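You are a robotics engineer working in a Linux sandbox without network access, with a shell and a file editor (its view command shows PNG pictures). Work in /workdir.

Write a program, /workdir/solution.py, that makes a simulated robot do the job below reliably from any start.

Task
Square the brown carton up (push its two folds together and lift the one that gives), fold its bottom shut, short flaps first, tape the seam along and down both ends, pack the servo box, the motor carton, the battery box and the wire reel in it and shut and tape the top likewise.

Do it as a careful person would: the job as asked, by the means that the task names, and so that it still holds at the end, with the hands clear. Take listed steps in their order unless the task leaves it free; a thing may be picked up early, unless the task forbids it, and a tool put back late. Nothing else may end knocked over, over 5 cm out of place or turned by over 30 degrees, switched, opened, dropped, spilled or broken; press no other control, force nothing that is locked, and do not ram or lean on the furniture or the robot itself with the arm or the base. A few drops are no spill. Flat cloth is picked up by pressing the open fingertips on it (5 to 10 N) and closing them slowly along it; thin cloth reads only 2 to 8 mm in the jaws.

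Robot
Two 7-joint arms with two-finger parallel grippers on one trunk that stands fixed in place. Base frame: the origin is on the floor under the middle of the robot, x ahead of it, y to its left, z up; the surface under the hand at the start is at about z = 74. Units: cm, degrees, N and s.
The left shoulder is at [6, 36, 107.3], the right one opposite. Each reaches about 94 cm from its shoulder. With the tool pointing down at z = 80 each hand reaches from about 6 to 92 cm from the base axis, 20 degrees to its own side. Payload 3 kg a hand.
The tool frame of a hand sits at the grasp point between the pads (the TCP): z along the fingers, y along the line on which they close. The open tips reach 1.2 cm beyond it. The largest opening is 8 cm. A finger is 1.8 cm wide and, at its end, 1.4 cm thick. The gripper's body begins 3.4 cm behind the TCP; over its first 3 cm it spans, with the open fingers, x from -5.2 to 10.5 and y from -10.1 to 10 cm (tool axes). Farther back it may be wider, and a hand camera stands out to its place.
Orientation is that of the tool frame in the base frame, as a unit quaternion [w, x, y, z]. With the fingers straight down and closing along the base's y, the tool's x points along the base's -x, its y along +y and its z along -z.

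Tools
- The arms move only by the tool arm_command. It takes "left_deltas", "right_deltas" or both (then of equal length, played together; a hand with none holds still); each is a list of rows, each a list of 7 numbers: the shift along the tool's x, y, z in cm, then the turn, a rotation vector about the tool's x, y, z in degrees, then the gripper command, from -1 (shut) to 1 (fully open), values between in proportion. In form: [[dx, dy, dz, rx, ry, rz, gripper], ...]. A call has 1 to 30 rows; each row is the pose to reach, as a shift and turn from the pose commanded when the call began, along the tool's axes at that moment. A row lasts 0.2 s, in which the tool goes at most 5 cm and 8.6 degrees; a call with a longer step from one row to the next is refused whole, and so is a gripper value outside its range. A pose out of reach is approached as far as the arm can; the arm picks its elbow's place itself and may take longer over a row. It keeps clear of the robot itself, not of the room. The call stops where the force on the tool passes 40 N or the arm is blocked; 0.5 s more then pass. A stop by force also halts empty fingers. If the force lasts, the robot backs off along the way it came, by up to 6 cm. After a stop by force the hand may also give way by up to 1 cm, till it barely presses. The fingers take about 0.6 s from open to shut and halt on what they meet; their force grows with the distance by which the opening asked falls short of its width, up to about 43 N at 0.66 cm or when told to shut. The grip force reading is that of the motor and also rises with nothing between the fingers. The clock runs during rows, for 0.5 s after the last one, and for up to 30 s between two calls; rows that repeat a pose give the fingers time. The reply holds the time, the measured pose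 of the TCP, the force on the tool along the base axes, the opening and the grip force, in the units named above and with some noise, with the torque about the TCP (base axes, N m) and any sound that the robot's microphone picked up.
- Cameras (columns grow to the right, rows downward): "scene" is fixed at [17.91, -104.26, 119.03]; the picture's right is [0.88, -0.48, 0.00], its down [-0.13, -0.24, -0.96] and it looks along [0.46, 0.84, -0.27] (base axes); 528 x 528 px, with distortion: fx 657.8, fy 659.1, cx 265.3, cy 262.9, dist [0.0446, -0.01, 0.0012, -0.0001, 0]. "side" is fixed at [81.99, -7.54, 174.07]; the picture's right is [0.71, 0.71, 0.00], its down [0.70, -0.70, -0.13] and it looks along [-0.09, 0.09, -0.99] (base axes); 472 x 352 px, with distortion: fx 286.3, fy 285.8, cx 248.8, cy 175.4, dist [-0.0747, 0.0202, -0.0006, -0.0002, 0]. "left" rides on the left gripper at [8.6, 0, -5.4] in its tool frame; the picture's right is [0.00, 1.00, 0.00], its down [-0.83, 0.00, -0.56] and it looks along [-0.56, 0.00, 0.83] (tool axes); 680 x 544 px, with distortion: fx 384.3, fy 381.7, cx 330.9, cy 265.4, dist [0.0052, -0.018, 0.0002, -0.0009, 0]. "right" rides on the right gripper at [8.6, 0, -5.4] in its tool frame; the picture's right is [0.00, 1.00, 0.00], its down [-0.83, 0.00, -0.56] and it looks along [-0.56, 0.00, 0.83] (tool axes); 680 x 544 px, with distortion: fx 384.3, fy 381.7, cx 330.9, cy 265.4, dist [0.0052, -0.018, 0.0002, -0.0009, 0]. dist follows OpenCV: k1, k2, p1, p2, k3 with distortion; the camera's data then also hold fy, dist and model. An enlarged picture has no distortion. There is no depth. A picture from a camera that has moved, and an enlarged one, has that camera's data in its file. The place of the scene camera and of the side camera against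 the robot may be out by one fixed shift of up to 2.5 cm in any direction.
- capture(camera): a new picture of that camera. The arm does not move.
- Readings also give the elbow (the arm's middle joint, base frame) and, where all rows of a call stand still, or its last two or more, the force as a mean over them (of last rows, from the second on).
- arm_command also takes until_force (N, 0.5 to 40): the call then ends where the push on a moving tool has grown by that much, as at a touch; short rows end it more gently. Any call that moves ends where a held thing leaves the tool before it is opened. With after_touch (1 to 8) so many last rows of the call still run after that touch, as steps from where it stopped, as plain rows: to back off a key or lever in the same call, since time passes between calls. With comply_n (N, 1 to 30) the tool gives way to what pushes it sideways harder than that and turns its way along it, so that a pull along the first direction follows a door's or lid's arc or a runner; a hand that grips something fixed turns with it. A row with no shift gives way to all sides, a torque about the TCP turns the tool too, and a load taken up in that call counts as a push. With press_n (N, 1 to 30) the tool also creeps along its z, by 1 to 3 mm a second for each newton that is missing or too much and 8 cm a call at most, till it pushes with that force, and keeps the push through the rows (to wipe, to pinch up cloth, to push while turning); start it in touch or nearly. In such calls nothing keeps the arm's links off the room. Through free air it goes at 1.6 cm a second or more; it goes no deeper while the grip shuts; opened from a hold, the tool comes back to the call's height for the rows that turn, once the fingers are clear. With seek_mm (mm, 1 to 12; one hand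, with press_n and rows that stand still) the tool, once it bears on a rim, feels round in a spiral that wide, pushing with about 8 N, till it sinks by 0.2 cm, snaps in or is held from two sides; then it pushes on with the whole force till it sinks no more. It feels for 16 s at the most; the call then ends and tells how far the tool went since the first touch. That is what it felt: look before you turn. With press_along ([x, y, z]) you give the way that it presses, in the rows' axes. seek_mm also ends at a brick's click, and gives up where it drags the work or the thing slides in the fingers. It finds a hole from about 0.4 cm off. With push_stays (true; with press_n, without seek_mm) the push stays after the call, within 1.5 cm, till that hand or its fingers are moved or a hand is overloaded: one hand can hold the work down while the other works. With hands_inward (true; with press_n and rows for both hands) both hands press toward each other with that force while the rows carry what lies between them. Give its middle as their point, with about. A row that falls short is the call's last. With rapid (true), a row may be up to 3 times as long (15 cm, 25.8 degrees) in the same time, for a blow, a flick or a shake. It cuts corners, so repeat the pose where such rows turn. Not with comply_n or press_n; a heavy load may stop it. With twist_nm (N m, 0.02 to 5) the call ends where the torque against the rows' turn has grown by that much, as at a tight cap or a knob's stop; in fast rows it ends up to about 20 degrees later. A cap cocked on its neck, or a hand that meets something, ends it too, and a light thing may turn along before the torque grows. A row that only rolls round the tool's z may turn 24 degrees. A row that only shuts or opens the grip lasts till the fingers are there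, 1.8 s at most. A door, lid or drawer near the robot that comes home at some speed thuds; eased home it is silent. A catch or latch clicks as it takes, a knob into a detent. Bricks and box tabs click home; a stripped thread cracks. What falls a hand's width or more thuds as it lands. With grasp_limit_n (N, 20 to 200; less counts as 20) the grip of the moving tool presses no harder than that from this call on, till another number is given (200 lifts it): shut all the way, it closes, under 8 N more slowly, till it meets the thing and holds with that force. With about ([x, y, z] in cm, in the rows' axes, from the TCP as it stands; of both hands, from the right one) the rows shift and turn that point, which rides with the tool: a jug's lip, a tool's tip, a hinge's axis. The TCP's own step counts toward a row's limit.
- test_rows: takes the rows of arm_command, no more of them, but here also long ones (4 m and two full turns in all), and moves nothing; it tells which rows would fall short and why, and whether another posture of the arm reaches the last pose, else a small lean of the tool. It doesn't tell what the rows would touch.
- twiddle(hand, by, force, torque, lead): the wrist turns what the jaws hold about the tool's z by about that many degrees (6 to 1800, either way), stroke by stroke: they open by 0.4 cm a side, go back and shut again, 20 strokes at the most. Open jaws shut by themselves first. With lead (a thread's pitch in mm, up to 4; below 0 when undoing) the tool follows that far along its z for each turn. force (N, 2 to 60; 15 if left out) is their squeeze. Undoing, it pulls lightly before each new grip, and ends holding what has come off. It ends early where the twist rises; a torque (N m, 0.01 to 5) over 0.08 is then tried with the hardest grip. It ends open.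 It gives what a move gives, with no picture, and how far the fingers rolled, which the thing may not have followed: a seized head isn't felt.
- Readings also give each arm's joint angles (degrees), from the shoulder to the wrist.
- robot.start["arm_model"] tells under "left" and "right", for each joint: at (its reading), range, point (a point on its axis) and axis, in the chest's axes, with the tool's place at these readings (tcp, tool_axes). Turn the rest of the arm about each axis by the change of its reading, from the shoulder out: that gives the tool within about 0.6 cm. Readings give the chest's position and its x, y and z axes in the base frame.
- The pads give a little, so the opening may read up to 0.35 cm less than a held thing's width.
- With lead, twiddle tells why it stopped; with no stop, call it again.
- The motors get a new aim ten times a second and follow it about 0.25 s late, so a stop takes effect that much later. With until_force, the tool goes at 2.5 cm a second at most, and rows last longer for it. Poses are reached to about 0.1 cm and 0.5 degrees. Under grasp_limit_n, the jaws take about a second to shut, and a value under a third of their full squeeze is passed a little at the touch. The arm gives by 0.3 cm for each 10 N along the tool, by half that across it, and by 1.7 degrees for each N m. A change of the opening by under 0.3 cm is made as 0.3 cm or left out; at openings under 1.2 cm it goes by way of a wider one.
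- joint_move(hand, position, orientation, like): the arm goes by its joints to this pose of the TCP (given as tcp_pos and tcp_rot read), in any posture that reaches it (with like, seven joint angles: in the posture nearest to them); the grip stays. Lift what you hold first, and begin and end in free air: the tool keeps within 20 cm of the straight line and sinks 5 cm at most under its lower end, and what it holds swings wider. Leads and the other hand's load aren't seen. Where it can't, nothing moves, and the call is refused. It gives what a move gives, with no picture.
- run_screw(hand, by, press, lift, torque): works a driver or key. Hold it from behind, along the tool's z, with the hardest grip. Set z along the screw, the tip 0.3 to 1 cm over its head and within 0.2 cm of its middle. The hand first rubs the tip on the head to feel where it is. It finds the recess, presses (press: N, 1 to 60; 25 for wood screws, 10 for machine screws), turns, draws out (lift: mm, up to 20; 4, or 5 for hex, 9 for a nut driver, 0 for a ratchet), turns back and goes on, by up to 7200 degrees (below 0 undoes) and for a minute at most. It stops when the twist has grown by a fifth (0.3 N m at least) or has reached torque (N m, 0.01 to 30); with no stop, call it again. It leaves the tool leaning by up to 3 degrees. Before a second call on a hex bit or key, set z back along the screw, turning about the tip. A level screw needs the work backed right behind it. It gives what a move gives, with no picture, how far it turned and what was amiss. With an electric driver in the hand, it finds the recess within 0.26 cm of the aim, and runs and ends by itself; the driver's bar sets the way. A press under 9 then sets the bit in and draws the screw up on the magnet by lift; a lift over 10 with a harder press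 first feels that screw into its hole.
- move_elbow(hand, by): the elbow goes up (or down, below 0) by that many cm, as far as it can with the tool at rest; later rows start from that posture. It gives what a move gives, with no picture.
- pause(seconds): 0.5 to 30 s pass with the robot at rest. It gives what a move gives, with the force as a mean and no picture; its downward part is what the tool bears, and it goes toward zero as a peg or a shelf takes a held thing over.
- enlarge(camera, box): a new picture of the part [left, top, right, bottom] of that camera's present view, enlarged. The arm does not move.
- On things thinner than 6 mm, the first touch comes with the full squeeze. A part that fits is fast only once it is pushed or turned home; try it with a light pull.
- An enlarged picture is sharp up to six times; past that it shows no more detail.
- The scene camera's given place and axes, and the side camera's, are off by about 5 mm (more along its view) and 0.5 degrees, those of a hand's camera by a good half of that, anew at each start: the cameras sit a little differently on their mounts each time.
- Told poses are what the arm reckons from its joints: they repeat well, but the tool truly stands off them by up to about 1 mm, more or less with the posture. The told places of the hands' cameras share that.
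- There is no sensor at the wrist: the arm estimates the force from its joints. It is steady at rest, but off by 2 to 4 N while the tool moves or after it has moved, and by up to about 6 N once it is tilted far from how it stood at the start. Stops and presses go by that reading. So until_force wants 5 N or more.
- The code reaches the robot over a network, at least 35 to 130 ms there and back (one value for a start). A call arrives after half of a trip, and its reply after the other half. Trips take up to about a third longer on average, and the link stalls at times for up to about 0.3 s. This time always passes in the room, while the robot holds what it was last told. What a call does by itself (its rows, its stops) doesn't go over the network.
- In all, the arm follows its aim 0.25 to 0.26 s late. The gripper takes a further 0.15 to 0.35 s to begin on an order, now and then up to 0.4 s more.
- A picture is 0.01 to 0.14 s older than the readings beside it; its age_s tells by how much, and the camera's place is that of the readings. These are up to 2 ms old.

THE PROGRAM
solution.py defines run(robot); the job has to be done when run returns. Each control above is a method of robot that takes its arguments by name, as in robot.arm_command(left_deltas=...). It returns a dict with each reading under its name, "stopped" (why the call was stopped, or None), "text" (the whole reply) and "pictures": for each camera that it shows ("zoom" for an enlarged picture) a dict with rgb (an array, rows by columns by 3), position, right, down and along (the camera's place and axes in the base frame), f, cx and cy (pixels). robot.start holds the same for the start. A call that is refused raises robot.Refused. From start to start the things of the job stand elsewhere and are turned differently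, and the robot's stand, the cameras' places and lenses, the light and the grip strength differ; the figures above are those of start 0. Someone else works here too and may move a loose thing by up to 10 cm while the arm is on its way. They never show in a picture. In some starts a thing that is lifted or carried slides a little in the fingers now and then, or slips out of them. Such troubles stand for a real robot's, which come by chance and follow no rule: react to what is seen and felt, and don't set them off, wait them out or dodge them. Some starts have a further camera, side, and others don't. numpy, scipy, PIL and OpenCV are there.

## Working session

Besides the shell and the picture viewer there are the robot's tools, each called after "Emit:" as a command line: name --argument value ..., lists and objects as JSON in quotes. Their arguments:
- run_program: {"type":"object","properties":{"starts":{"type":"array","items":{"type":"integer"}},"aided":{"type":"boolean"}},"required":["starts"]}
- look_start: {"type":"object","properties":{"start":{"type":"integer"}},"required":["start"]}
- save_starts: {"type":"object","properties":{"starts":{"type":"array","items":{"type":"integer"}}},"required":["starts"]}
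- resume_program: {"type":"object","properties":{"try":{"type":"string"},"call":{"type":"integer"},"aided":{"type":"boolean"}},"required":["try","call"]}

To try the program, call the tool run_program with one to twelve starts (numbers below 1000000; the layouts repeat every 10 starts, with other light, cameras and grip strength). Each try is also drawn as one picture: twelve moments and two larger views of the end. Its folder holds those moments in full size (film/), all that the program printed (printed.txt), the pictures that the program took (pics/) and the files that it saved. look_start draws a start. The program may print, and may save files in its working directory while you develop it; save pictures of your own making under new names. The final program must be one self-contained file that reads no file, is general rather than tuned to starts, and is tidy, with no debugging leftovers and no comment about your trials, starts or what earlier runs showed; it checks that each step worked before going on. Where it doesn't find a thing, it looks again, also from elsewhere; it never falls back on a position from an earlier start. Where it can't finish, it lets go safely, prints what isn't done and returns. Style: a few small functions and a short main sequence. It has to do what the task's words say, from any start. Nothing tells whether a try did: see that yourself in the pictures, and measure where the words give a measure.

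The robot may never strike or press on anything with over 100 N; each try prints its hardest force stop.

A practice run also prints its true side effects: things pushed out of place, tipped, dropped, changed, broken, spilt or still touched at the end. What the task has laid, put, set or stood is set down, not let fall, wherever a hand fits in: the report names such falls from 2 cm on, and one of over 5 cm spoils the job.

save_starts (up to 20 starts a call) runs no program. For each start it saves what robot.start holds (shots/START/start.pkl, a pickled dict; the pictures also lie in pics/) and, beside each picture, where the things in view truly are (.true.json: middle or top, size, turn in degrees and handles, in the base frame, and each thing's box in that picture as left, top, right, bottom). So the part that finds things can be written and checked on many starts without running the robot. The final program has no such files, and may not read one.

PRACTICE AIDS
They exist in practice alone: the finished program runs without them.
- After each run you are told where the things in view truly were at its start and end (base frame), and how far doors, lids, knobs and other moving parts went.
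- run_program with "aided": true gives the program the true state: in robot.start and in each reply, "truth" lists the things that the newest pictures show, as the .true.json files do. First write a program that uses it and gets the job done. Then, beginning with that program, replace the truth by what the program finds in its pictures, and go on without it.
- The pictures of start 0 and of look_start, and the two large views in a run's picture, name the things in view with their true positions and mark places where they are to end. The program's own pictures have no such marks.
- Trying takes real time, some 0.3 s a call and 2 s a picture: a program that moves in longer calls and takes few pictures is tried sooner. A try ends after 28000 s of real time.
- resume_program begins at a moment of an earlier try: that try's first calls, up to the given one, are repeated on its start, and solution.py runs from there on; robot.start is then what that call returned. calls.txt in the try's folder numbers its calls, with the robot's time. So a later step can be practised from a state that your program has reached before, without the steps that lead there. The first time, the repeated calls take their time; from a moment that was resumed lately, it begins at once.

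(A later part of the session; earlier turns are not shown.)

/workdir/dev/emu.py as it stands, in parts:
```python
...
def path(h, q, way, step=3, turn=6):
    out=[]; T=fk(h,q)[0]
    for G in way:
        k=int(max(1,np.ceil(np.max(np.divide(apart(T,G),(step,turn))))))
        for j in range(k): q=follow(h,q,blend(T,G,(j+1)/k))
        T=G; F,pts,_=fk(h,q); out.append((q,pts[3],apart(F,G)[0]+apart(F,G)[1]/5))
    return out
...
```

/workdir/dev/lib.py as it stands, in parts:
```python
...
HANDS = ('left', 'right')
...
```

```bash
cd /workdir && cat dev/e.py
```

```text
def down(yaw): return rot(Z, yaw)@DOWN
RL, RR = down(90), down(-90)
E = (0.9, 0, 1.2)
def tipat(C, p, R, tip=(0, 0, 1.2)): return C@pose(vec(*p)-R@vec(*tip), R)
def state(b, n=None): b.snap('scene', n); print('   ', b.angles(), b.last['left_elbow'], b.last['right_elbow'])
def sweep(b, ps, **kw): return b.move([p[0] for p in ps], [p[1] for p in ps], **kw)
def find_flat(b):
    t = b.truth['brown carton']
    return pose([*t['centre'][:2], 74], rot(Z, t['yaw']+90))
def find_lying(b):
    t = b.truth['brown carton back wall']['centre']
    return pose(t, rot(Z, b.truth['brown carton']['yaw']+90)@rot(Y, -90))@pose((-7.67, 0, 0))
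def find_standing(b):
    b.snap('scene'); w = {k: vec(*b.truth['brown carton'+k]['centre']) for k in ('', ' back wall', ' left wall', ' right wall')}
    d = w[' left wall']-w[' right wall']
    return pose([*np.mean(list(w.values()), 0)[:2], 74], rot(Z, (np.degrees(np.arctan2(d[1], d[0]))-90+20) % 180-20))
def square(b, top=132):
    C = find_flat(b)
    Rl, Rr = rot(X, -12)@RL, rot(X, 20)@RR
    t = lambda p, R: tipat(C, p, R, E)
    b.move(t((0, 3, 10), RL), t((0, -20, 10), RR), gap=4)
    b.move(t((0, 3, 2), RL), t((0, -20, 2), RR), gap=4)
    b.move(t((0, 3, .6), RL), t((0, -20, .8), RR), step=.4)
    b.move(t((-7, 6, .6), RL), t((-7, -17, .8), RR), step=.8)
    b.move(t((-7, 6, 4), RL), t((-7, -17, 4), RR)); state(b); C = find_flat(b)
    b.move(t((0, 12, 3), Rl), t((0, -27, 2), Rr), gap=4)
    b.move(t((0, 12, .45), Rl), t((0, -27, .8), Rr), step=2)
    def hands(th, d, rho=None, lift=None):
        rho = np.interp(th, [30, 90, 145], [0, 30, 42]) if rho is None else rho; al = th-rho
        H2 = vec(0, -11, .35+(np.interp(th, [8, 30], [.05, .8]) if lift is None else lift))
        H1 = H2+22*rot(X, rho)@Y; H3 = H2-15*rot(X, -al)@Y; dia = unit(H1-H3)
        return (t(H1-d*dia, rot(X, -max(np.interp(al, [10, 45, 60, 103], [12, 25, 38, 75]), 12))@RL),
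                t(H3+d*dia, rot(X, np.interp(th, [10, 60], [20, 35]))@RR))
    sq = lambda a: np.interp(a, [10, 30, 90], [.9, .55, .35])
    sweep(b, [hands(2, .9)], step=.3)
    for a0, a1 in [(2, 40), (40, top)]:
        sweep(b, [hands(a, sq(a)) for a in np.linspace(a0, a1, 11)[1:]], step=1); state(b)
    b.call('pause', seconds=15)
    sweep(b, [hands(a, sq(a)) for a in np.linspace(top, 105, 6)[1:]]+[hands(105, .3, rho=r, lift=.2) for r in np.linspace(33, 15, 6)], step=1); state(b)
    sweep(b, [hands(a, .3, rho=r, lift=.2) for a, r in zip(np.linspace(105, 88, 6), np.linspace(15, 3, 6))], step=.6); state(b)
    b.move(shifted(b.aim['left'], (0, 2.5, 1)), shifted(b.aim['right'], (0, -2, 1.5)), step=.6); state(b)
    b.move(pose(b.aim['left'][:3, 3]*(1, 1, 0)+(0, 2, 100), RL), pose((55, -30, 105), down(-45)))
    state(b)
def rest(b, hands=HANDS):
    home = {'left': pose((54, 28, 108), down(-45)), 'right': pose((54, -28, 108), down(45))}
    b.move(**{h: home[h] for h in hands})
    for h in hands:
        q = Rot.from_matrix(home[h][:3, :3]).as_quat(); sg = 1 if h == 'left' else -1
        if abs(b.last[h+'_joint angles'][2]) > 15:
            r = b.call('joint_move', hand=h, position=list(home[h][:3, 3]), orientation=list(q[[3, 0, 1, 2]]), like=[-9*sg, -8, 0, 128, 0, 61, -35])
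            print('rest', h, r[h+'_joint angles'], r['time_s'])
def turn_up(b, K, zc):
    """lying tube -> standing at K"""
    B0 = find_lying(b)
    grip = pose((7.67, 0, 10.4), down(90))
    G0 = B0@grip
    rest(b); b.move(right=[pose((55, -20, 105), down(45)), pose((48, -8, 100), rot(Y, -40)@down(90)), shifted(G0, (-6, 0, 0))], gap=4)
    b.go('right', G0, step=2); b.grip('right', 0); state(b)
    B1 = pose((K[0, 3], K[1, 3], 74+zc))
    way = [shifted(blend(B0, B1, u), (0, 0, 7*np.sin(np.pi*min(u*.85+.1, 1))+2*u))@grip for u in np.linspace(0, 1, 9)]
    B2 = K@pose((0, 0, zc), rot(Z, 180))
    b.move(right=[shifted(G0, (0, 0, 2))]+way, step=2, turn=6)
    b.move(right=[shifted(blend(B1, B2, u), (0, 0, 2))@grip for u in np.linspace(0, 1, 8)], step=2, turn=6)
    b.move(right=B2@grip, step=.5)
    b.grip('right', 4); b.move(right=shifted(b.aim['right'], (0, 0, 9))); state(b, 'stood')
PSI = 70
def flap_point(o, half, zh, a, r, off):
    a = np.radians(a)
    return o*(half-r*np.sin(a)+off*np.cos(a))+Z*(zh+r*np.cos(a)+off*np.sin(a))
def shorts(b, K, zc):
    gap = lambda a: np.interp(a, [-15, 60], [2, 8])
    def hands(a, r, up=0):
        out = []
        for sg, yaw in ((1, 180), (-1, 0)):
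            R = rot(X, -sg*np.interp(a, [30, 70], [0, 8]))@down(yaw)
            ty = -sg*np.sign(R[1, 1])
            out.append(tipat(K, flap_point(sg*Y, 11.18, zc+4.65, a, r, .95)+up*Z, R, (0, ty*(gap(a)/2+.7), .5)))
        return out
    up = hands(-15, 5.5, up=6)
    sweep(b, [[shifted(up[0], K[:3, :3]@(14, 0, 0)), shifted(up[1], K[:3, :3]@(-10, 0, 0))], up, hands(-15, 5.5)], gap=2)
    aa = np.linspace(-15, 148, 17)
    sweep(b, [hands(a, np.interp(a, [40, 110, 148], [5.5, 4.2, 3.6])) for a in aa], gap=gap(aa), step=1.2); state(b, 'short')
    b.call('pause', seconds=5)
    sweep(b, [hands(a, 3.6) for a in np.linspace(148, 70, 5)[1:]]+[hands(70, 3.6, up=9)], step=2); state(b)
def longs(b, K, zc, splayed=False):
    def hands(a, r, up=0, out=0):
        return [tipat(K, flap_point(sg*X, 7.67, zc+5.1, a, r, 1.2)+up*Z+out*sg*X, rot(Y, sg*np.interp(a, [0, 70], (8, 28)))@down(yaw), (0, 0, .3)) for sg, yaw in ((1, 180), (-1, 0))]
    up = hands(-12, 6, up=5)
    if splayed:
        low = lambda n, z, tilt: [tipat(K, (sg*n, 0, zc+z), rot(Y, sg*tilt)@down(yaw), (0, 0, .3)) for sg, yaw in ((1, 180), (-1, 0))]
        sweep(b, [low(19, 16, 28), low(17.5, 7, 28)], gap=5); state(b, 'l0')
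        sweep(b, [low(14.8, 7.2, 28), low(12.6, 9.5, 22), hands(-12, 6)], step=1.2); state(b, 'l1')
    else: sweep(b, [[shifted(up[0], K[:3, :3]@(0, 13, 0)), shifted(up[1], K[:3, :3]@(0, -13, 0))], up, hands(-12, 6)], gap=5)
    sweep(b, [hands(a, np.interp(a, [30, 80], [6, 4.6])) for a in np.linspace(-12, 93, 13)[1:]], step=1.2); state(b, 'long')
    b.call('pause', seconds=8)
    sweep(b, [hands(a, 4.6) for a in np.linspace(90, 30, 4)[1:]]+[hands(20, 4.6, up=8, out=8)], step=2); state(b)
ROLLER = vec(14.15, -5.05, 0)
HOLD = pose((-3.6, -1.85, 0), DOWN)
def gun_at(K, s, z, lean):
    R = rot(X, -lean)@np.column_stack([-Z, -Y, -X])
    return tipat(K, (0, s, z), R, ROLLER)@HOLD
def find_gun(b):
    pic = b.snap('right', 'gun')
    im = cv2.GaussianBlur(pic['rgb'], (0, 0), 1).astype(float)+5
    red = ((im[..., 0] > 2*im[..., 1]) & (im[..., 2] > .7*im[..., 1])).astype(np.uint8)
    n, lab, st, _ = cv2.connectedComponentsWithStats(cv2.morphologyEx(red, cv2.MORPH_CLOSE, np.ones((3, 3))))
    hub = handle = None
    for i in np.argsort(-st[1:, 4])[:2]+1:
        c = max(cv2.findContours((lab == i).astype(np.uint8), cv2.RETR_EXTERNAL, cv2.CHAIN_APPROX_NONE)[0], key=len)[:, 0]
        mid, size, _ = cv2.minAreaRect(onz(pic, c, 79.3)[:, :2].astype(np.float32))
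        if max(size) < 1.5*min(size): hub = vec(*mid)
        else: handle = vec(*cv2.minAreaRect(onz(pic, c, 77.8)[:, :2].astype(np.float32))[0])
    d = hub-handle; R = rot(Z, np.degrees(np.arctan2(d[1], d[0])-np.arctan2(2.7, 12.5)))
    return pose(vec(*hub, 76.9)-R@(3.7, .85, 0), R)
def take_gun(b, K, top):
    b.move(right=[pose((62, -36, 116), down(0))], gap=6)
    G = find_gun(b); print(G)
    b.move(right=[shifted(G@HOLD, (0, 0, 6))]); b.move(right=G@HOLD, step=2); b.grip('right', 0)
    b.move(right=shifted(G@HOLD, (-2, 0, 14)), step=2)
    S = gun_at(K, -16, top+3, -10)
    b.move(right=[pose((66, -38, 108), S[:3, :3]), shifted(S, K[:3, :3]@(-15, 0, 0)), S])
    return G
def look(b, K, s, z, name):
    state(b); print('      M', K[:3, :3].T@b.last['right_moment'], 'F', K[:3, :3].T@b.force('right'), b.last['right_joint angles'])
    p = b.snap('scene'); zoom_at(b, p, 'scene', at(K, (0, s, z)), 70, name)
    for n, t in b.truth.items():
        if 'tape' in n and 'handles' in t:
            c, h = at(inv(K), t['centre']), at(inv(K), t['handles'][0]); d = h-c
            g = np.degrees(np.arctan2(d[1], d[2]))-10.9
            print('      gun lean %.0f roller' % g, c+rot(X, -g)@(0, 5.05, -14.15))
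        elif 'tape' in n: print(t)
def tape(b, K, zc):
    top = zc+5.28
    rest(b); K = find_standing(b); print(K)
    G = take_gun(b, K, top)
    press = lambda s, dz, lean=20: tipat(K, (0, s, top+dz), rot(X, -lean)@down(-90), E)
    hold = lambda n, dz: tipat(K, (n, 0, top+dz), rot(Y, 40)@down(180), E)
    run = lambda *way, **kw: b.move(right=[gun_at(K, s, top+z, l) for s, z, l in way], **kw)
    b.move(left=[press(5, 10), press(5, 5)], gap=6); b.move(left=press(5, -.5), step=1)
    run((-14, -5, -22), step=2)
    run((-11.85, -5, -22), step=.5); look(b, K, -12, top-5, f't1_{zc}')
    run((-11.85, -1.5, -22), step=.5)
    run((-12.15, 0, -22), (-11.65, 1.1, -22), (-10, .9, -22), (-7, .8, -22), step=.5)
    b.move(left=[press(5, 5), blend(press(5, 6), hold(12, 6), .6), hold(10, 5), hold(5.5, 2)]); state(b)
    b.move(left=[hold(5.5, -.6)], step=1)
    run((-2, .8, -12), (11, .8, -8), (13.8, .8, 0), step=1)
    run((13.8, .3, 60), (13.4, -1.6, 62), step=1, turn=5)
    run((11.7, -1.6, 62), (11.7, -5.5, 62), step=.5); look(b, K, 11, top-3, f't7_{zc}')
    run((11.9, -5.5, 38), step=.5, turn=3); look(b, K, 11, top-3, f't8_{zc}')
    run((16, -5, 40), step=1)
    b.move(left=[hold(5.5, 5), hold(20, 10)]); state(b)
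    S = gun_at(K, 16, top+3, 10)
    b.move(right=[S, shifted(S, (0, -22, 0)), pose((62, -38, 108), gun_at(K, 0, 0, 0)[:3, :3]), shifted(G@HOLD, (-2, 0, 14)), shifted(G@HOLD, (0, 0, 2))])
    b.move(right=shifted(G@HOLD, (0, 0, .1)), step=.5); b.grip('right', 6); b.move(right=shifted(G@HOLD, (0, 0, 15)))
    rest(b)
def flip(b):
    K = find_standing(b)
    def hands(turn, z, tilt, n):
        C = K@pose((0, 0, z), rot(X, turn)); out = []
        for sg in (1, -1):
            e = .9*np.sign(tilt)
            out.append(tipat(C, (sg*n, 0, -e-.7*(turn > 0 or n < 10)), axes(-sg*X, -Z)@rot(Y, -tilt), (e, 0, 1.2)))
        return out
    sweep(b, [hands(0, 26, -60, 20), hands(0, 12.6, -28, 11)], gap=8); state(b, 'f0')
    sweep(b, [hands(0, 12.6, -12, 9)])
    sweep(b, [hands(0, 12.6, -12, 7.2)], step=.5); state(b, 'f1')
    sweep(b, [hands(0, 19, -12, 7.2)], step=1.5)
    sweep(b, [hands(SPIN*a, 19, -12+24*a/180, 7.2) for a in np.linspace(0, 90, 13)[1:]]); state(b, 'f2')
    sweep(b, [hands(SPIN*a, 19, -12+24*a/180, 7.2) for a in np.linspace(90, 180, 13)[1:]]); state(b, 'f3')
    sweep(b, [hands(SPIN*180, 7, 12, 7.2)], step=1.5); sweep(b, [hands(SPIN*180, 5.3, 12, 7.2)], step=.5); state(b, 'f4')
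    sweep(b, [hands(SPIN*180, 5.5, 12, 10)], step=1)
    sweep(b, [hands(SPIN*180, 24, 60, 18)])
    rest(b); state(b, 'f5')
SPIN = 1
def splay(b, K, zc):
    def hands(a, r, up=0):
        return [tipat(K, flap_point(sg*X, 7.67, zc+5.1, a, r, -1.2)+up*Z, rot(Y, sg*np.interp(-a, [0, 90], (12, -5)))@down(yaw), (0, 0, .3)) for sg, yaw in ((1, 180), (-1, 0))]
    sweep(b, [hands(8, 6.3, up=8), hands(8, 6.3)], gap=5, step=2); state(b, 's0')
    sweep(b, [hands(a, np.interp(-a, [20, 80], [6.3, 5.5])) for a in np.linspace(8, -108, 14)[1:]], step=1.2); state(b, 's1')
    b.call('pause', seconds=5)
    sweep(b, [hands(a, 5.5) for a in np.linspace(-108, -40, 4)[1:]]+[hands(-40, 5.5, up=10)], step=2); state(b, 's2')
    rest(b)
ITEMS = [('servo box', (6.2, 4.4, 3.4), 3.9, .9, 22), ('motor carton', (7.2, 4, 3), -3.6, .5, 24), ('battery box', (6.4, 3.6, 3.2), -3.6, 3.5, 12), ('wire reel', (5, 5, 3.2), 3.8, 3.9, 12)]
def pack(b, K):
    for i, (name, (l, w, h), n, floor, tilt) in enumerate(ITEMS):
        t = b.truth[name]; side = np.sign(n)
        yaw = (t['yaw']+150) % 180-150 if name != 'wire reel' else -60
        P = tipat(pose((*t['centre'][:2], 74.4), rot(Z, yaw)), (0, 0, h-.3), DOWN, (0, 0, 0))
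        b.move(left=[shifted(P, (0, 0, 14)), shifted(P, (0, 0, 5))], gap=7.5); b.move(left=P, step=1.5); b.grip('left', 0, grasp_limit_n=20)
        b.move(left=shifted(P, (0, 0, 12)))
        Q = tipat(K, (n-side*l/2, 0, floor), down(90+90*side)@rot(Y, tilt), (-l/2, 0, h-.3))
        print(at(inv(K), Q[:3, 3]))
        back = -Q[:3, 2]*4+Z*14
        b.move(left=[pose((60, 20, 102), down(-60)), shifted(Q, back), shifted(Q, -Q[:3, 2]*2.5+Z*5)])
        b.move(left=Q, step=1); state(b, f'p{i}b'); b.grip('left', w+1.5)
        b.move(left=[shifted(Q, -Q[:3, 2]*2.5+Z*5), shifted(Q, back)]); b.snap('left', f'p{i}c')
        b.move(left=pose((60, 20, 102), down(-60)))
def run(robot):
    b = Bot(robot)
    square(b)
    K = pose((64.3, -8, 74), rot(Z, PSI))
    turn_up(b, K, 12.6)
    rest(b); K = find_standing(b); print(K)
    shorts(b, K, 12.6)
    longs(b, K, 12.6)
    tape(b, K, 12.6)
    flip(b)
    K = find_standing(b); print(K)
    splay(b, K, 5.28)
    K = find_standing(b); print(K)
    pack(b, K)
    rest(b); K = find_standing(b); print(K)
    shorts(b, K, 5.28)
    longs(b, K, 5.28, True)
    tape(b, K, 5.28)
```

```bash
cd /workdir && cat dev/fake.py dev/emu.py dev/kin.py dev/f1.py && ls runs | tail -8 && ls runs/032* && cat runs/032*/printed.txt | head -150
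```

```text
exec(open('/workdir/dev/emu.py').read())
class Fake:
    class Refused(Exception): pass
    def __init__(s, start):
        s.start = pickle.load(open(f'/workdir/shots/{start}/start.pkl', 'rb'))
        s.q = {h: np.array(s.start[h+'_joint angles'], float) for h in HANDS}; s.gap = {h: 8. for h in HANDS}; s.t = 0
        s.cmd = {h: fk(h, s.q[h])[0] for h in HANDS}
    def read(s, text=''):
        r = dict(stopped=None, text=text, time_s=s.t, pictures={})
        for h in HANDS:
            T, pts, _ = fk(h, s.q[h]); q = Rot.from_matrix(T[:3, :3]).as_quat()
            r.update({h+'_tcp_pos': T[:3, 3], h+'_tcp_rot': q[[3, 0, 1, 2]], h+'_force': np.zeros(3), h+'_moment': np.zeros(3), h+'_finger_gap': s.gap[h], h+'_gripper_force': 0, h+'_elbow': pts[3].round(), h+'_joint angles': s.q[h].round()})
        return r
    def arm_command(s, **kw):
        text = ''
        for h in HANDS:
            if h+'_deltas' in kw:
                worst = (999, None); ey = 0; miss = 0; j6 = 99
                for r in kw[h+'_deltas']:
                    G = s.cmd[h]@pose(r[:3], Rot.from_rotvec(r[3:6], degrees=True).as_matrix())
                    s.q[h] = follow(h, s.q[h], G); s.gap[h] = (r[6]+1)*4
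                    T, pts, _ = fk(h, s.q[h]); m = kin.margin(s.q[h]); ey = max(ey, abs(pts[3][1])); miss = max(miss, apart(T, G)[0]+apart(T, G)[1]/5); j6 = min(j6, s.q[h][5])
                    if m < worst[0]: worst = (m, s.q[h].round())
                s.cmd[h] = G
                text += f"{h[0]}q{s.q[h].round()} e{pts[3].round()}"+(f' LIMIT{worst[1]}' if worst[0] < 6 else '')+(f' MISS{miss:.1f}' if miss > .3 else '')+(f' ELBOW{ey:.0f}' if ey > 46 else '')+(f' J6={j6:.0f}' if j6 < 8 else '')+(' STRAIGHT' if s.q[h][3] < 45 else '')+'\n'
                n = len(kw[h+'_deltas'])
        s.t += .2*n+.5
        return s.read(text)
    def joint_move(s, hand, position, orientation, like=None):
        G = pose(position, Rot.from_quat(np.array(orientation)[[1, 2, 3, 0]]).as_matrix())
        s.q[hand], e, _ = kin.ik(hand, G, s.q[hand] if like is None else like, 200); s.cmd[hand] = G; s.t += 3
        return s.read(f'{hand[0]}q{s.q[hand].round()} err {e:.1f}')
    def pause(s, seconds): s.t += seconds; return s.read()
    def capture(s, camera): return dict(pictures={camera: None})
    def enlarge(s, camera, box): return dict(pictures={'zoom': None})
import sys; sys.path.insert(0,'/workdir/dev')
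from lib import *
import kin
from kin import fk, jac, err, LIM
def follow(h, q, G, W=None, gain=0., q0=None):
    q = np.array(q, float)
    for i in range(30):
        T, pts, ax = fk(h, q); J = jac(T, pts, ax); e = err(T, G)
        if np.abs(e).max() < 2e-4 and i: break
        e = e*min(1, .05/max(np.abs(e).max(), 1e-9))
        Wi = np.eye(7) if W is None else np.diag(W)
        dq = Wi@J.T@np.linalg.solve(J@Wi@J.T+1e-4*np.eye(6), e)
        if i == 0 and gain:
            N = np.linalg.svd(J)[2][-1]; dq += N*(N@np.radians(q0-q))*gain
        q = np.clip(q+np.degrees(dq), LIM[:, 0], LIM[:, 1])
    return q
def segments(log):
    last = log[0][2]
    for i, (n, k, r) in enumerate(log[1:], 1):
        if isinstance(r, dict) and 'left_tcp_pos' in r:
            if n == 'arm_command':
                for h in HANDS:
                    if h+'_deltas' in k: yield i, h, last[h+'_joint angles'], k[h+'_deltas'], r[h+'_joint angles']
            last = r

def path(h, q, way, step=3, turn=6):
    out=[]; T=fk(h,q)[0]
    for G in way:
        k=int(max(1,np.ceil(np.max(np.divide(apart(T,G),(step,turn))))))
        for j in range(k): q=follow(h,q,blend(T,G,(j+1)/k))
        T=G; F,pts,_=fk(h,q); out.append((q,pts[3],apart(F,G)[0]+apart(F,G)[1]/5))
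    return out
def show(h,q,way):
    for (q,e,d),G in zip(path(h,q,way),way): print('   ',G[:3,3].round(),q.round(),'elbow',e.round(),'MISS %.1f'%d if d>.3 else '')
    return q
def fam(h,G,n=40):
    f=kin.family(h,G,n); f.sort(key=lambda f:-kin.margin(f[0])); seen=[]
    for q,pts in f:
        if q[1]>-20 and all(np.abs(q-s).max()>35 for s in seen) and len(seen)<4: seen.append(q); print('    ',q.round(),pts[3].round(), round(kin.margin(q)))
import numpy as np, pickle
from scipy.spatial.transform import Rotation as Rot
M = pickle.load(open('/workdir/shots/0/start.pkl', 'rb'))['arm_model']
CH = np.array([0, 0, 107.3])
def fk(h, q):
    m = M[h]; R = np.eye(3); p = np.zeros(3); pts = []; ax = []
    for a, c, d in zip(np.array(m['axis']), np.array(m['point']), np.radians(np.array(q)-m['at'])):
        a = a/np.linalg.norm(a); pts.append(R@c+p+CH); ax.append(R@a)
        K = np.array([[0, -a[2], a[1]], [a[2], 0, -a[0]], [-a[1], a[0], 0]])
        r = np.eye(3)+np.sin(d)*K+(1-np.cos(d))*K@K
        p = R@(c-r@c)+p; R = R@r
    T = np.eye(4); T[:3, :3] = R@Rot.from_matrix(np.array(m['tool_axes']).T).as_matrix(); T[:3, 3] = R@m['tcp']+p+CH
    return T, np.array(pts), np.array(ax)
def jac(T, pts, ax): return np.vstack([np.cross(ax, T[:3, 3]-pts).T/100, ax.T])
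def err(T, G): return np.r_[(G[:3, 3]-T[:3, 3])/100, Rot.from_matrix(G[:3, :3]@T[:3, :3].T).as_rotvec()]
LIM = np.array(M['right']['range'], float)
def ik(h, G, q, n=60, null=None):
    q = np.array(q, float)
    for i in range(n):
        T, pts, ax = fk(h, q); J = jac(T, pts, ax); e = err(T, G)
        if np.abs(e).max() < 1e-4 and (null is None or i > n-10): break
        s = np.abs(e).max(); e = e*min(1, .08/max(s, 1e-9))
        dq = J.T@np.linalg.solve(J@J.T+1e-4*np.eye(6), e)
        if null is not None and i < n-10:
            N = np.linalg.svd(J)[2][-1]; dq = dq+N*np.clip(N@np.radians(null(q)), -.05, .05)
        q = np.clip(q+np.degrees(dq), LIM[:, 0], LIM[:, 1])
    T, pts, ax = fk(h, q); e = err(T, G)
    return q, np.linalg.norm(e[:3])*100+np.degrees(np.linalg.norm(e[3:]))/5, pts
def family(h, G, tries=60, seed=0):
    rs = np.random.RandomState(seed); out = []
    for _ in range(tries):
        q0 = np.array([0, 30, 0, 90, 0, 70, -45])+rs.randn(7)*[40, 25, 50, 20, 60, 30, 90]
        q, e, pts = ik(h, G, np.clip(q0, LIM[:, 0], LIM[:, 1]), 120)
        if e < .2: out.append((q, pts))
    return out
def margin(q): return min((q-LIM[:, 0]).min(), (LIM[:, 1]-q).min())
exec(open('dev/fake.py').read()); exec(open('dev/e.py').read())
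def state(*a): pass
def look(*a): pass
flat=iter([pose((71,.5,74)),pose((64,3.4,74))])
find_flat=lambda b: next(flat)
find_lying=lambda b: pose((64,2.8,81.85),rot(Y,-90))
find_gun=lambda b: pose((71.8,-39,76.9))
find_standing=lambda b: pose((65,-8,74),rot(Z,PSI))
Bot.snap=lambda *a,**k: None
import json,glob
T={}
for f in glob.glob('/workdir/shots/7/pics/*.true.json'):
    d=json.load(open(f)); T.update({t['name']:t for t in (d if isinstance(d,list) else d['things'])})
Bot.note=lambda s,r: s.truth.update(T)
run(Fake(7))
029_start7
030_start7
031_start7
032_start7
033_start7
034_start7
035_start7
036_start7
calls.txt
f0.pkl
f0.png
f1.pkl
f1.png
f2.pkl
f2.png
f3.pkl
f3.png
f4.pkl
f4.png
f5.pkl
f5.png
film
film.png
gun.pkl
gun.png
l0.pkl
l0.png
l1.pkl
l1.png
log.pkl
long.pkl
long.png
p0b.pkl
p0b.png
p0c.pkl
p0c.png
p1b.pkl
p1b.png
p1c.pkl
p1c.png
p2b.pkl
p2b.png
p2c.pkl
p2c.png
p3b.pkl
p3b.png
p3c.pkl
p3c.png
pics
printed.txt
replayed.txt
s0.pkl
s0.png
s1.pkl
s1.png
s2.pkl
s2.png
short.pkl
short.png
solution.py
stood.pkl
stood.png
t1_12.6.pkl
t1_12.6.png
t1_5.28.pkl
t1_5.28.png
t7_12.6.pkl
t7_12.6.png
t7_5.28.pkl
t7_5.28.png
t8_12.6.pkl
t8_12.6.png
t8_5.28.pkl
t8_5.28.png
[[0.31 -0.95 0 65.9]
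 [0.95 0.31 0 -8.5]
 [0 0 1 74]
 [0 0 0 1]]
#118  L[66.8 36.7 82.4] F[-1 0 0] g7.5
#119  L[66.8 36.7 77.5] F[0 -1 1] g7.5
#120  L[66.9 36.7 77.5] F[-1 -1 2] g4.4
#121  L[66.8 36.7 89.5] F[-1 1 0] g4.4
[2.51 0 4.94]
#122  L[66.4 -7 86.4] F[-1 -1 0] g4.4
#123  L[66.6 -6.1 78.9] F[0 -1 1] g4.4
    bbf=90 btf=-62 bw=91 fbf=90 ftf=-61 lbf=90 ltf=0 lw=89 rbf=90 rtf=0 rw=89 body [68.2, -1.2, 79.2] yaw -18.0 tilt 90 [30.9, 16.4, 115.21] [8.1, -35.11, 139.92]
#125  L[66.6 -6.1 78.9] F[0 -1 2] g5.9
#126  L[66.2 -7.5 96.6] F[0 -2 1] g5.9
#128  L[59.9 20.1 102] F[0 -1 1] g5.9
#129  L[69.9 45 82.1] F[0 -2 2] g7.5
#130  L[69.9 45 77.1] F[-1 0 1] g7.5
#131  L[69.9 45 77.1] F[1 -1 0] g3.9
#132  L[69.9 45 89] F[-2 0 -1] g3.9
[-2.19 0 4.43]
#133  L[65.5 -9.6 85.8] F[-2 0 -1] g3.9
#134  L[65.3 -10.7 78.8] F[-2 -1 7] g3.9 off 0.4,0
    bbf=90 btf=-61 bw=91 fbf=90 ftf=-61 lbf=90 ltf=0 lw=89 rbf=90 rtf=0 rw=89 body [68.7, -0.3, 79.2] yaw -18.0 tilt 90 [31.2, 18.2, 117.92] [8.1, -35.11, 139.92]
#136  L[65.3 -10.7 78.8] F[0 0 0] g5.5 off 0.4,0
#137  L[65.7 -9 96] F[-2 1 -1] g5.5
#139  L[60 20 101.9] F[0 -1 0] g5.5
#140  L[77.1 33.4 82.3] F[-1 0 0] g7.5
#141  L[77.1 33.4 77.3] F[-2 -1 0] g7.5
#142  L[77.1 33.4 77.2] F[-1 -2 0] g3.6
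#143  L[77.1 33.4 89.2] F[0 0 0] g3.6
[-2.93 0 7]
#144  L[65.2 -10.8 88.5] F[-1 2 -1] g3.6
#145  L[65.1 -11.5 82.2] F[-4 2 19] g3.6 off 1.2,1
    bbf=90 btf=-61 bw=91 fbf=90 ftf=-61 lbf=90 ltf=0 lw=89 rbf=90 rtf=0 rw=89 body [68.8, -0.2, 79.2] yaw -18.0 tilt 90 [29.8, 17.1, 119.29] [8.1, -35.11, 139.92]
LOST? time_s: 309.7
left_tcp_pos: [65.14, -11.46, 82.31]
left_tcp_rot: [-0.079, -0.582, 0.807, -0.063]
left_force: [-0.8, 0.1, 0.5]
left_mean force: [-0.68, 0.01, 0.8]
left_moment: [-0.06, -0.1, 0.02]
left_finger_gap: 5.08
left_gripper_force: 0.1
left_joint angles: [39.5, 53.7, -3.6, 74.3, 18.3, 49.1, 97.4]
left_elbow: [29.69, 17.1, 119.4]
right_tcp_pos: [54.01, -28.03, 107.96]
right_tcp_rot: [-0.001, -0.385, 0.923, -0.001]
right_force: [0.0, -0.2, 1.1]
right_mean force: [0.07, -0.19, 1.13]
right_moment: [0.15, -0.09, -0.19]
right_finger_gap: 4.99
right_gripper_force: 0.2
right_joint angles: [4.0, -10.8, 5.2, 129.5, 0.9, 61.3, -36.6]
right_elbow: [8.1, -35.11, 139.92]
left joints allow a turn about the tool's z of: [340.0, -30.0]
chest position: [-0.0, -0.02, 107.3]
chest axes: [[1.0, 0.0, 0.0], [0.0, 1.0, 0.0], [0.0, 0.0, 1.0]]
#147  L[65.1 -11.5 82.3] F[-1 0 0] g5.1 off 1.3,1
LOST? time_s: 311.3
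left_tcp_pos: [65.28, -10.21, 97.55]
left_tcp_rot: [-0.09, -0.583, 0.805, -0.058]
left_force: [-0.7, -0.4, -1.0]
left_moment: [-0.01, -0.1, 0.08]
left_finger_gap: 5.08
left_gripper_force: 0.1
left_joint angles: [38.6, 40.7, -4.6, 73.7, 16.7, 63.5, 99.8]
left_elbow: [27.39, 19.81, 125.92]
right_tcp_pos: [54.04, -28.03, 107.95]
right_tcp_rot: [-0.001, -0.385, 0.923, -0.001]
right_force: [-0.3, -0.4, 0.9]
right_moment: [0.15, -0.11, -0.13]
right_finger_gap: 4.99
right_gripper_force: 0.1
right_joint angles: [4.0, -10.8, 5.2, 129.5, 0.9, 61.3, -36.6]
right_elbow: [8.1, -35.11, 139.92]
left joints allow a turn about the tool's z of: [330.0, -20.0]
chest position: [0.02, -0.03, 107.3]
chest axes: [[1.0, 0.0, -0.0002], [0.0, 1.0, 0.0001], [0.0002, -0.0001, 1.0]]
#148  L[65.3 -10.2 97.6] F[-1 0 -1] g5.1 off 1.4,1
#150  L[60 20 102] F[0 -1 1] g5.1
#151  L[80.1 41.8 82.1] F[-1 0 0] g7.5
#152  L[80.1 41.8 77.3] F[-1 -1 1] g7.5
#153  L[80.1 41.8 77.2] F[-2 -1 0] g4.9
#154  L[80 41.9 89.2] F[-1 -1 -1] g4.9
[3.14 0 7.26]
#155  L[66.7 -6.1 88.7] F[-2 -1 1] g4.9
#156  L[66.9 -5.6 81.2] F[0 0 -1] g4.9
    bbf=90 btf=-61 bw=91 fbf=90 ftf=-61 lbf=90 ltf=0 lw=89 rbf=90 rtf=0 rw=89 body [68.8, -0.2, 79.2] yaw -18.0 tilt 90 [31.6, 19.11, 118.59] [8.1, -35.11, 139.92]
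#158  L[66.9 -5.6 81.3] F[0 -1 0] g6.5
#159  L[66.6 -6.3 99.2] F[-1 0 0] g6.5
#161  L[60 20 101.9] F[0 -2 1] g6.5
#162  L[54 28 107.9] F[0 -2 -2] g6.5 R[54 -28 108] F[2 0 1] g5.0
[[0.32 -0.95 0 66.45]
 [0.95 0.32 0 -7.55]
 [0 0 1 74]
 [0 0 0 1]]
#164  L[52 -2.8 89.5] F[0 -1 0] g2.1 R[80.9 -12.4 89.4] F[1 0 1] g2.0
#165  L[54.1 -3.5 81.4] F[3 -2 2] g8.0 off 0.3,1 R[78.8 -11.6 81.3] F[-2 3 2] g8.0
    bbf=90 btf=-61 bw=91 fbf=90 ftf=-61 lbf=90 ltf=146 lw=89 rbf=90 rtf=145 rw=89 body [68.9, -0.3, 79.2] yaw -18.0 tilt 90 [25.6, 22.11, 129.4] [37.21, -27.51, 112.1]
#168  L[54.3 -3.5 94.9] F[0 -1 -1] g8.0 R[78.6 -11.6 94.9] F[2 1 0] g8.0
    bbf=90 btf=-61 bw=91 fbf=90 ftf=-61 lbf=90 ltf=87 lw=89 rbf=90 rtf=86 rw=89 body [68.9, -0.3, 79.2] yaw -19.0 tilt 90 [20.39, 26.01, 134.81] [35.89, -27.78, 117.72]
#170  L[72 9.1 86.6] F[-1 -1 -1] g4.9 R[60.9 -24.3 86.6] F[1 1 0] g5.0
    bbf=90 btf=-61 bw=91 fbf=90 ftf=-61 lbf=90 ltf=87 lw=89 rbf=90 rtf=86 rw=89 body [68.9, -0.3, 79.2] yaw -19.0 tilt 90 [33.8, 31.68, 123.89] [24.38, -37.5, 134.21]
#172  L[69.7 2 90.4] F[0 1 0] g4.9 R[63.2 -17.3 90.3] F[1 -2 1] g5.0
    bbf=90 btf=-13 bw=91 fbf=90 ftf=-11 lbf=90 ltf=87 lw=89 rbf=90 rtf=86 rw=89 body [68.9, -0.2, 79.2] yaw -18.0 tilt 90 [30.61, 25.49, 125.98] [24.3, -31.99, 134.09]
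#174  L[67.5 -4.6 86] F[-2 1 6] g4.9 off 0.4,0 R[65.5 -10.6 85.9] F[0 -1 9] g5.0 off 0.3,0
    bbf=90 btf=90 bw=91 fbf=90 ftf=90 lbf=90 ltf=90 lw=89 rbf=90 rtf=90 rw=89 body [68.9, -0.2, 79.2] yaw -18.0 tilt 90 [33.19, 26.39, 122.6] [29.1, -33.19, 130.21]
#177  L[71.2 6.9 97.3] F[-1 -1 -1] g4.9 R[61.6 -22.1 97.3] F[2 0 0] g5.0
    bbf=90 btf=47 bw=91 fbf=90 ftf=47 lbf=90 ltf=87 lw=89 rbf=90 rtf=87 rw=89 body [68.9, -0.2, 79.2] yaw -18.0 tilt 90 [29.6, 28.9, 128.7] [18.59, -34.22, 137.4]
#179  L[54 28 107.9] F[0 -1 -1] g4.9 R[54 -28.1 108] F[2 0 1] g5.0
[[0.32 -0.95 0 66.53]
 [0.95 0.32 0 -7.55]
 [0 0 1 74]
 [0 0 0 1]]
#181  R[62 -36.1 116] F[0 0 1] g6.0
[[1 -0.01 0 71.78]
 [0.01 1 0 -39.11]
 [0 0 1 76.9]
 [0 0 0 1]]
#183  R[68.2 -41 82.9] F[1 1 0] g6.0
#184  R[68.2 -41 76.9] F[1 1 1] g6.0
#185  R[68.2 -41 76.9] F[1 1 2] g2.2
#186  R[66.1 -41.1 90.8] F[1 -1 -3] g2.2
#187  R[87.7 -14.7 104.4] F[4 3 0] g2.2
#188  L[62.2 -6.2 91] F[-1 0 0] g6.0
#189  L[62.2 -6.2 86] F[0 1 8] g6.0 off 0.6,0
#190  R[88.9 -15.1 94.8] F[4 2 0] g2.2
#191  R[87.1 -14.5 94.8] F[11 2 -2] g2.2 off 0.3,2 heard: rip, snap, rip
    bbf=90 btf=89 bw=91 fbf=90 ftf=89 lbf=90 ltf=90 lw=89 rbf=90 rtf=90 rw=89 body [68.8, -0.2, 79.2] yaw -18.0 tilt 90 [26.7, 21.5, 128.01] [37.79, -37.11, 114.79]
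      M [-0.97 0.18 0.71] F [5.01 -9.61 -1.8] [-6.4, 62.8, 17.5, 63.1, 89.4, 64.7, 72.7]
      gun lean -21 roller [-0.06 -12.32 5.14]
#195  R[87 -14.6 98.3] F[8 1 1] g2.2 off 0.2,2 heard: snap, rip, rip
#196  R[82.4 -13 101] F[8 1 10] g2.2 off 0.4,0 heard: rip, rip
#197  L[68.4 -2.3 88.1] F[0 0 -1] g6.0
    bbf=90 btf=90 bw=91 fbf=90 ftf=90 lbf=90 ltf=90 lw=89 rbf=90 rtf=90 rw=89 body [68.8, -0.2, 79.2] yaw -19.0 tilt 90 [37.09, 38.62, 116.8] [34.49, -37.49, 123.08]
#199  L[68.3 -2.3 86] F[-5 4 12] g6.0 off 0.5,0
#200  R[56.4 -4.2 103.1] F[4 2 -2] g2.2 heard: rip, rip, rip, rip
#201  R[40.3 1.2 94.1] F[4 3 0] g2.2
#202  R[41.5 0.8 90.2] F[-7 6 4] g2.2 off 0.6,2 heard: rip, rip, snap, rip
    bbf=90 btf=90 bw=91 fbf=90 ftf=90 lbf=90 ltf=90 lw=89 rbf=90 rtf=90 rw=89 body [69.1, -0.2, 79.2] yaw -18.0 tilt 90 [37.49, 38.2, 115.6] [24.1, -32.08, 134.21]
      M [0.94 0.39 0.88] F [3.28 8.16 3.5] [-0.8, 21.1, 30.4, 149.9, 134.5, 74.7, -60.0]
      gun lean 60 roller [0.1 12.45 4.37]
#206  R[47 -1 94.9] F[0 4 0] g2.2 heard: rip, snap
    bbf=90 btf=90 bw=91 fbf=90 ftf=90 lbf=90 ltf=90 lw=89 rbf=90 rtf=90 rw=89 body [69.1, -0.3, 79.2] yaw -18.0 tilt 90 [37.52, 38.3, 115.6] [21.19, -33.21, 136.1]
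      M [1.01 0.71 0.69] F [4.01 1.87 0.3] [-5.6, 14.7, 31.3, 146.0, 129.5, 70.1, -25.6]
      gun lean 35 roller [0.08 12.96 4.31]
#210  R[42.8 0.3 95.2] F[4 3 1] g2.2
#211  L[72.9 11.5 96.1] F[-1 -1 -2] g6.0
    bbf=90 btf=90 bw=91 fbf=90 ftf=90 lbf=90 ltf=90 lw=89 rbf=90 rtf=90 rw=89 body [69.0, -0.2, 79.2] yaw -18.0 tilt 90 [34.61, 44.51, 120.49] [18.79, -32.19, 137.1]
#213  R[65.5 -40.6 93.7] F[1 2 -4] g2.2
#214  R[68.2 -41.1 78.9] F[0 -1 -1] g2.2
```

View /workdir/start0/pics/000_scene.png

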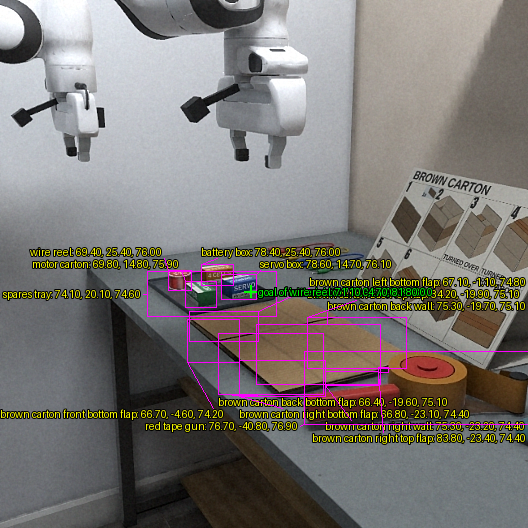

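View /workdir/start0/pics/000_left.png

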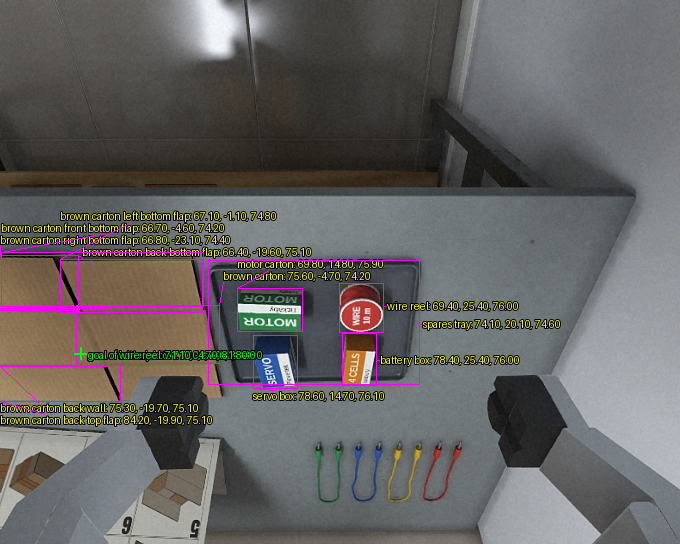

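View /workdir/start0/pics/000_right.png

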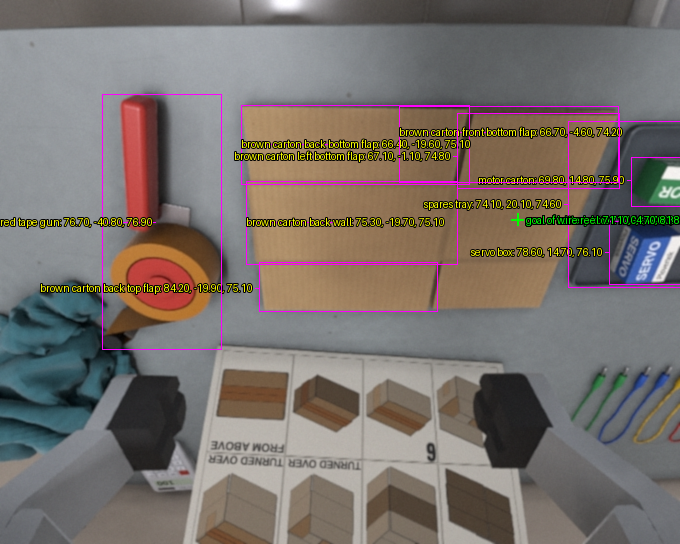

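```bash
cd /workdir && cat > tmp/c1.py <<'EOF'
import sys; sys.path.insert(0,'dev')
from lib import *
import json,glob
tiles=[]
for s in range(20):
    st=pickle.load(open(f'shots/{s}/start.pkl','rb'))
    out=f'{s:2d} '
    for h in HANDS:
        p=st['pictures'][h]; im=p['rgb']
        g=cv2.GaussianBlur(im,(0,0),1).astype(float).mean(2)
        # top edge of the pads
        res=[]
        for c0,c1 in ((90,240),(450,600)):
            sub=g[340:500,c0:c1]; m=(sub<0.45*np.median(g[:345])).astype(np.uint8)
            m=cv2.morphologyEx(m,cv2.MORPH_OPEN,np.ones((7,7)))
            n,lab,stt,cen=cv2.connectedComponentsWithStats(m)
            if n<2: res.append(None); continue
            i=np.argmax(stt[1:,4])+1
            res.append((stt[i,0]+c0,stt[i,0]+stt[i,2]+c0,stt[i,1]+340,stt[i,1]+stt[i,3]+340))
        out+=f"{h[0]} {[tuple(map(int,r)) if r else None for r in res]} gap {st[h+'_finger_gap']} f {p['f']:.0f} cx {p['cx']:.0f} cy {p['cy']:.0f} | "
    print(out)
    tiles.append(cv2.resize(st['pictures']['right']['rgb'],(340,272),interpolation=cv2.INTER_AREA))
Image.fromarray(np.vstack([np.hstack(tiles[i:i+5]) for i in range(0,20,5)])).save('tmp/m.png')
for s in range(10):
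    T={}
    for f in glob.glob(f'shots/{s}/pics/*.true.json'):
        d=json.load(open(f)); T.update({t['name']:t for t in (d if isinstance(d,list) else d['things'])})
    print(s,' '.join(f"{n.split()[-2] if n!='brown carton' else 'carton'}({t['centre'][0]:.0f},{t['centre'][1]:.0f},{t.get('yaw',0):.0f})" for n,t in sorted(T.items()) if 'carton ' not in n and 'centre' in t))
EOF
python3 tmp/c1.py
```

```text
 0 l [(140, 194, 377, 468), (489, 563, 377, 466)] gap 8.0 f 384 cx 331 cy 265 | r [(111, 184, 376, 470), (474, 548, 374, 467)] gap 8.0 f 384 cx 331 cy 265 | 
 1 l [(116, 171, 387, 476), (467, 532, 388, 472)] gap 8.0 f 384 cx 331 cy 265 | r [(101, 180, 384, 481), (478, 555, 384, 481)] gap 8.0 f 384 cx 331 cy 265 | 
 2 l [(90, 165, 386, 482), (465, 538, 386, 481)] gap 8.0 f 384 cx 331 cy 265 | r [(103, 180, 376, 473), (476, 552, 375, 472)] gap 8.0 f 384 cx 331 cy 265 | 
 3 l [(96, 157, 384, 478), (469, 540, 382, 467)] gap 8.0 f 384 cx 331 cy 265 | r [(108, 183, 373, 471), (475, 550, 375, 469)] gap 8.0 f 384 cx 331 cy 265 | 
 4 l [(108, 165, 382, 472), (467, 534, 382, 473)] gap 8.0 f 384 cx 331 cy 265 | r [(131, 198, 381, 471), (475, 544, 380, 469)] gap 8.0 f 384 cx 331 cy 265 | 
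 5 l [(116, 186, 375, 468), (476, 548, 375, 466)] gap 8.01 f 384 cx 331 cy 265 | r [(113, 189, 381, 480), (492, 575, 381, 479)] gap 8.01 f 384 cx 331 cy 265 | 
 6 l [(116, 172, 374, 464), (474, 526, 375, 453)] gap 8.0 f 384 cx 331 cy 265 | r [(113, 188, 388, 486), (486, 564, 388, 484)] gap 8.0 f 384 cx 331 cy 265 | 
 7 l [(128, 193, 357, 444), (468, 535, 358, 445)] gap 8.0 f 384 cx 331 cy 265 | r [(118, 188, 372, 460), (470, 539, 368, 458)] gap 8.0 f 384 cx 331 cy 265 | 
 8 l [(113, 184, 371, 464), (476, 548, 372, 464)] gap 8.0 f 384 cx 331 cy 265 | r [(116, 187, 377, 469), (469, 539, 379, 470)] gap 8.0 f 384 cx 331 cy 265 | 
 9 l [(110, 185, 381, 479), (478, 553, 385, 479)] gap 8.0 f 384 cx 331 cy 265 | r [(109, 187, 390, 489), (489, 571, 388, 487)] gap 8.0 f 384 cx 331 cy 265 | 
10 l [(126, 181, 378, 431), (486, 541, 380, 470)] gap 8.01 f 384 cx 331 cy 265 | r [(122, 185, 369, 460), (482, 541, 368, 458)] gap 8.01 f 384 cx 331 cy 265 | 
11 l [(118, 184, 379, 471), (478, 550, 381, 472)] gap 8.0 f 384 cx 331 cy 265 | r [(99, 180, 381, 482), (487, 570, 381, 481)] gap 8.0 f 384 cx 331 cy 265 | 
12 l [(127, 169, 374, 403), (463, 490, 376, 445)] gap 7.99 f 384 cx 331 cy 265 | r [(127, 195, 372, 463), (481, 554, 372, 462)] gap 7.99 f 384 cx 331 cy 265 | 
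13 l [(112, 165, 379, 429), (474, 540, 378, 459)] gap 8.0 f 384 cx 331 cy 265 | r [(124, 192, 368, 458), (471, 541, 368, 458)] gap 8.0 f 384 cx 331 cy 265 | 
14 l [(123, 177, 376, 464), (472, 538, 377, 464)] gap 7.99 f 384 cx 331 cy 265 | r [(122, 190, 371, 462), (475, 545, 373, 463)] gap 7.99 f 384 cx 331 cy 265 | 
15 l [(121, 174, 377, 465), (468, 517, 378, 457)] gap 7.99 f 384 cx 331 cy 265 | r [(136, 203, 378, 470), (486, 561, 376, 468)] gap 7.99 f 384 cx 331 cy 265 | 
16 l [(107, 164, 373, 464), (467, 494, 390, 450)] gap 8.0 f 384 cx 331 cy 265 | r [(107, 180, 382, 476), (468, 540, 382, 475)] gap 8.0 f 384 cx 331 cy 265 | 
17 l [(128, 197, 376, 467), (478, 549, 375, 465)] gap 8.01 f 384 cx 331 cy 265 | r [(101, 177, 375, 469), (468, 541, 373, 468)] gap 8.01 f 384 cx 331 cy 265 | 
18 l [(116, 187, 370, 461), (475, 547, 369, 459)] gap 8.01 f 384 cx 331 cy 265 | r [(108, 180, 378, 470), (463, 532, 377, 468)] gap 8.01 f 384 cx 331 cy 265 | 
19 l [(105, 180, 371, 465), (473, 547, 371, 465)] gap 8.0 f 384 cx 331 cy 265 | r [(102, 178, 378, 474), (472, 546, 376, 471)] gap 8.0 f 384 cx 331 cy 265 | 
0 battery(78,25,176) carton(76,-5,-91) motor(70,15,-93) tape(77,-41,-14) servo(79,15,-175) spares(74,20,-179) wire(69,25,-179)
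1 battery(68,36,-108) carton(71,4,-91) motor(76,25,-17) tape(71,-36,4) servo(79,34,-99) wire(66,28,-103)
2 battery(83,26,90) carton(74,1,-103) motor(72,34,-179) tape(75,-38,7) servo(72,25,99) wire(82,35,95)
3 battery(74,38,177) carton(67,2,-81) motor(66,27,-92) servo(74,27,-174) spares(70,32,-178) wire(65,38,-178)
4 battery(80,39,167) carton(68,5,-69) motor(70,30,-102) servo(78,28,176) spares(75,34,172) wire(71,40,172)
5 battery(78,41,119) carton(74,2,-104) motor(64,43,-150) servo(69,35,128) spares(71,42,124) wire(73,49,124)
6 battery(74,26,-18) carton(73,0,-110) motor(84,34,73) servo(76,37,-9) wire(82,24,-13)
7 battery(77,33,67) carton(71,0,-90) motor(70,45,158) servo(67,37,76) spares(74,39,72) wire(80,42,72)
8 battery(84,31,172) carton(73,-1,-100) motor(75,21,-97) tape(78,-37,-11) servo(84,20,-179) wire(75,31,177)
9 battery(78,35,177) carton(69,-10,-73) motor(70,24,-92) servo(79,24,-174) spares(74,29,-178) wire(70,35,-178)
```

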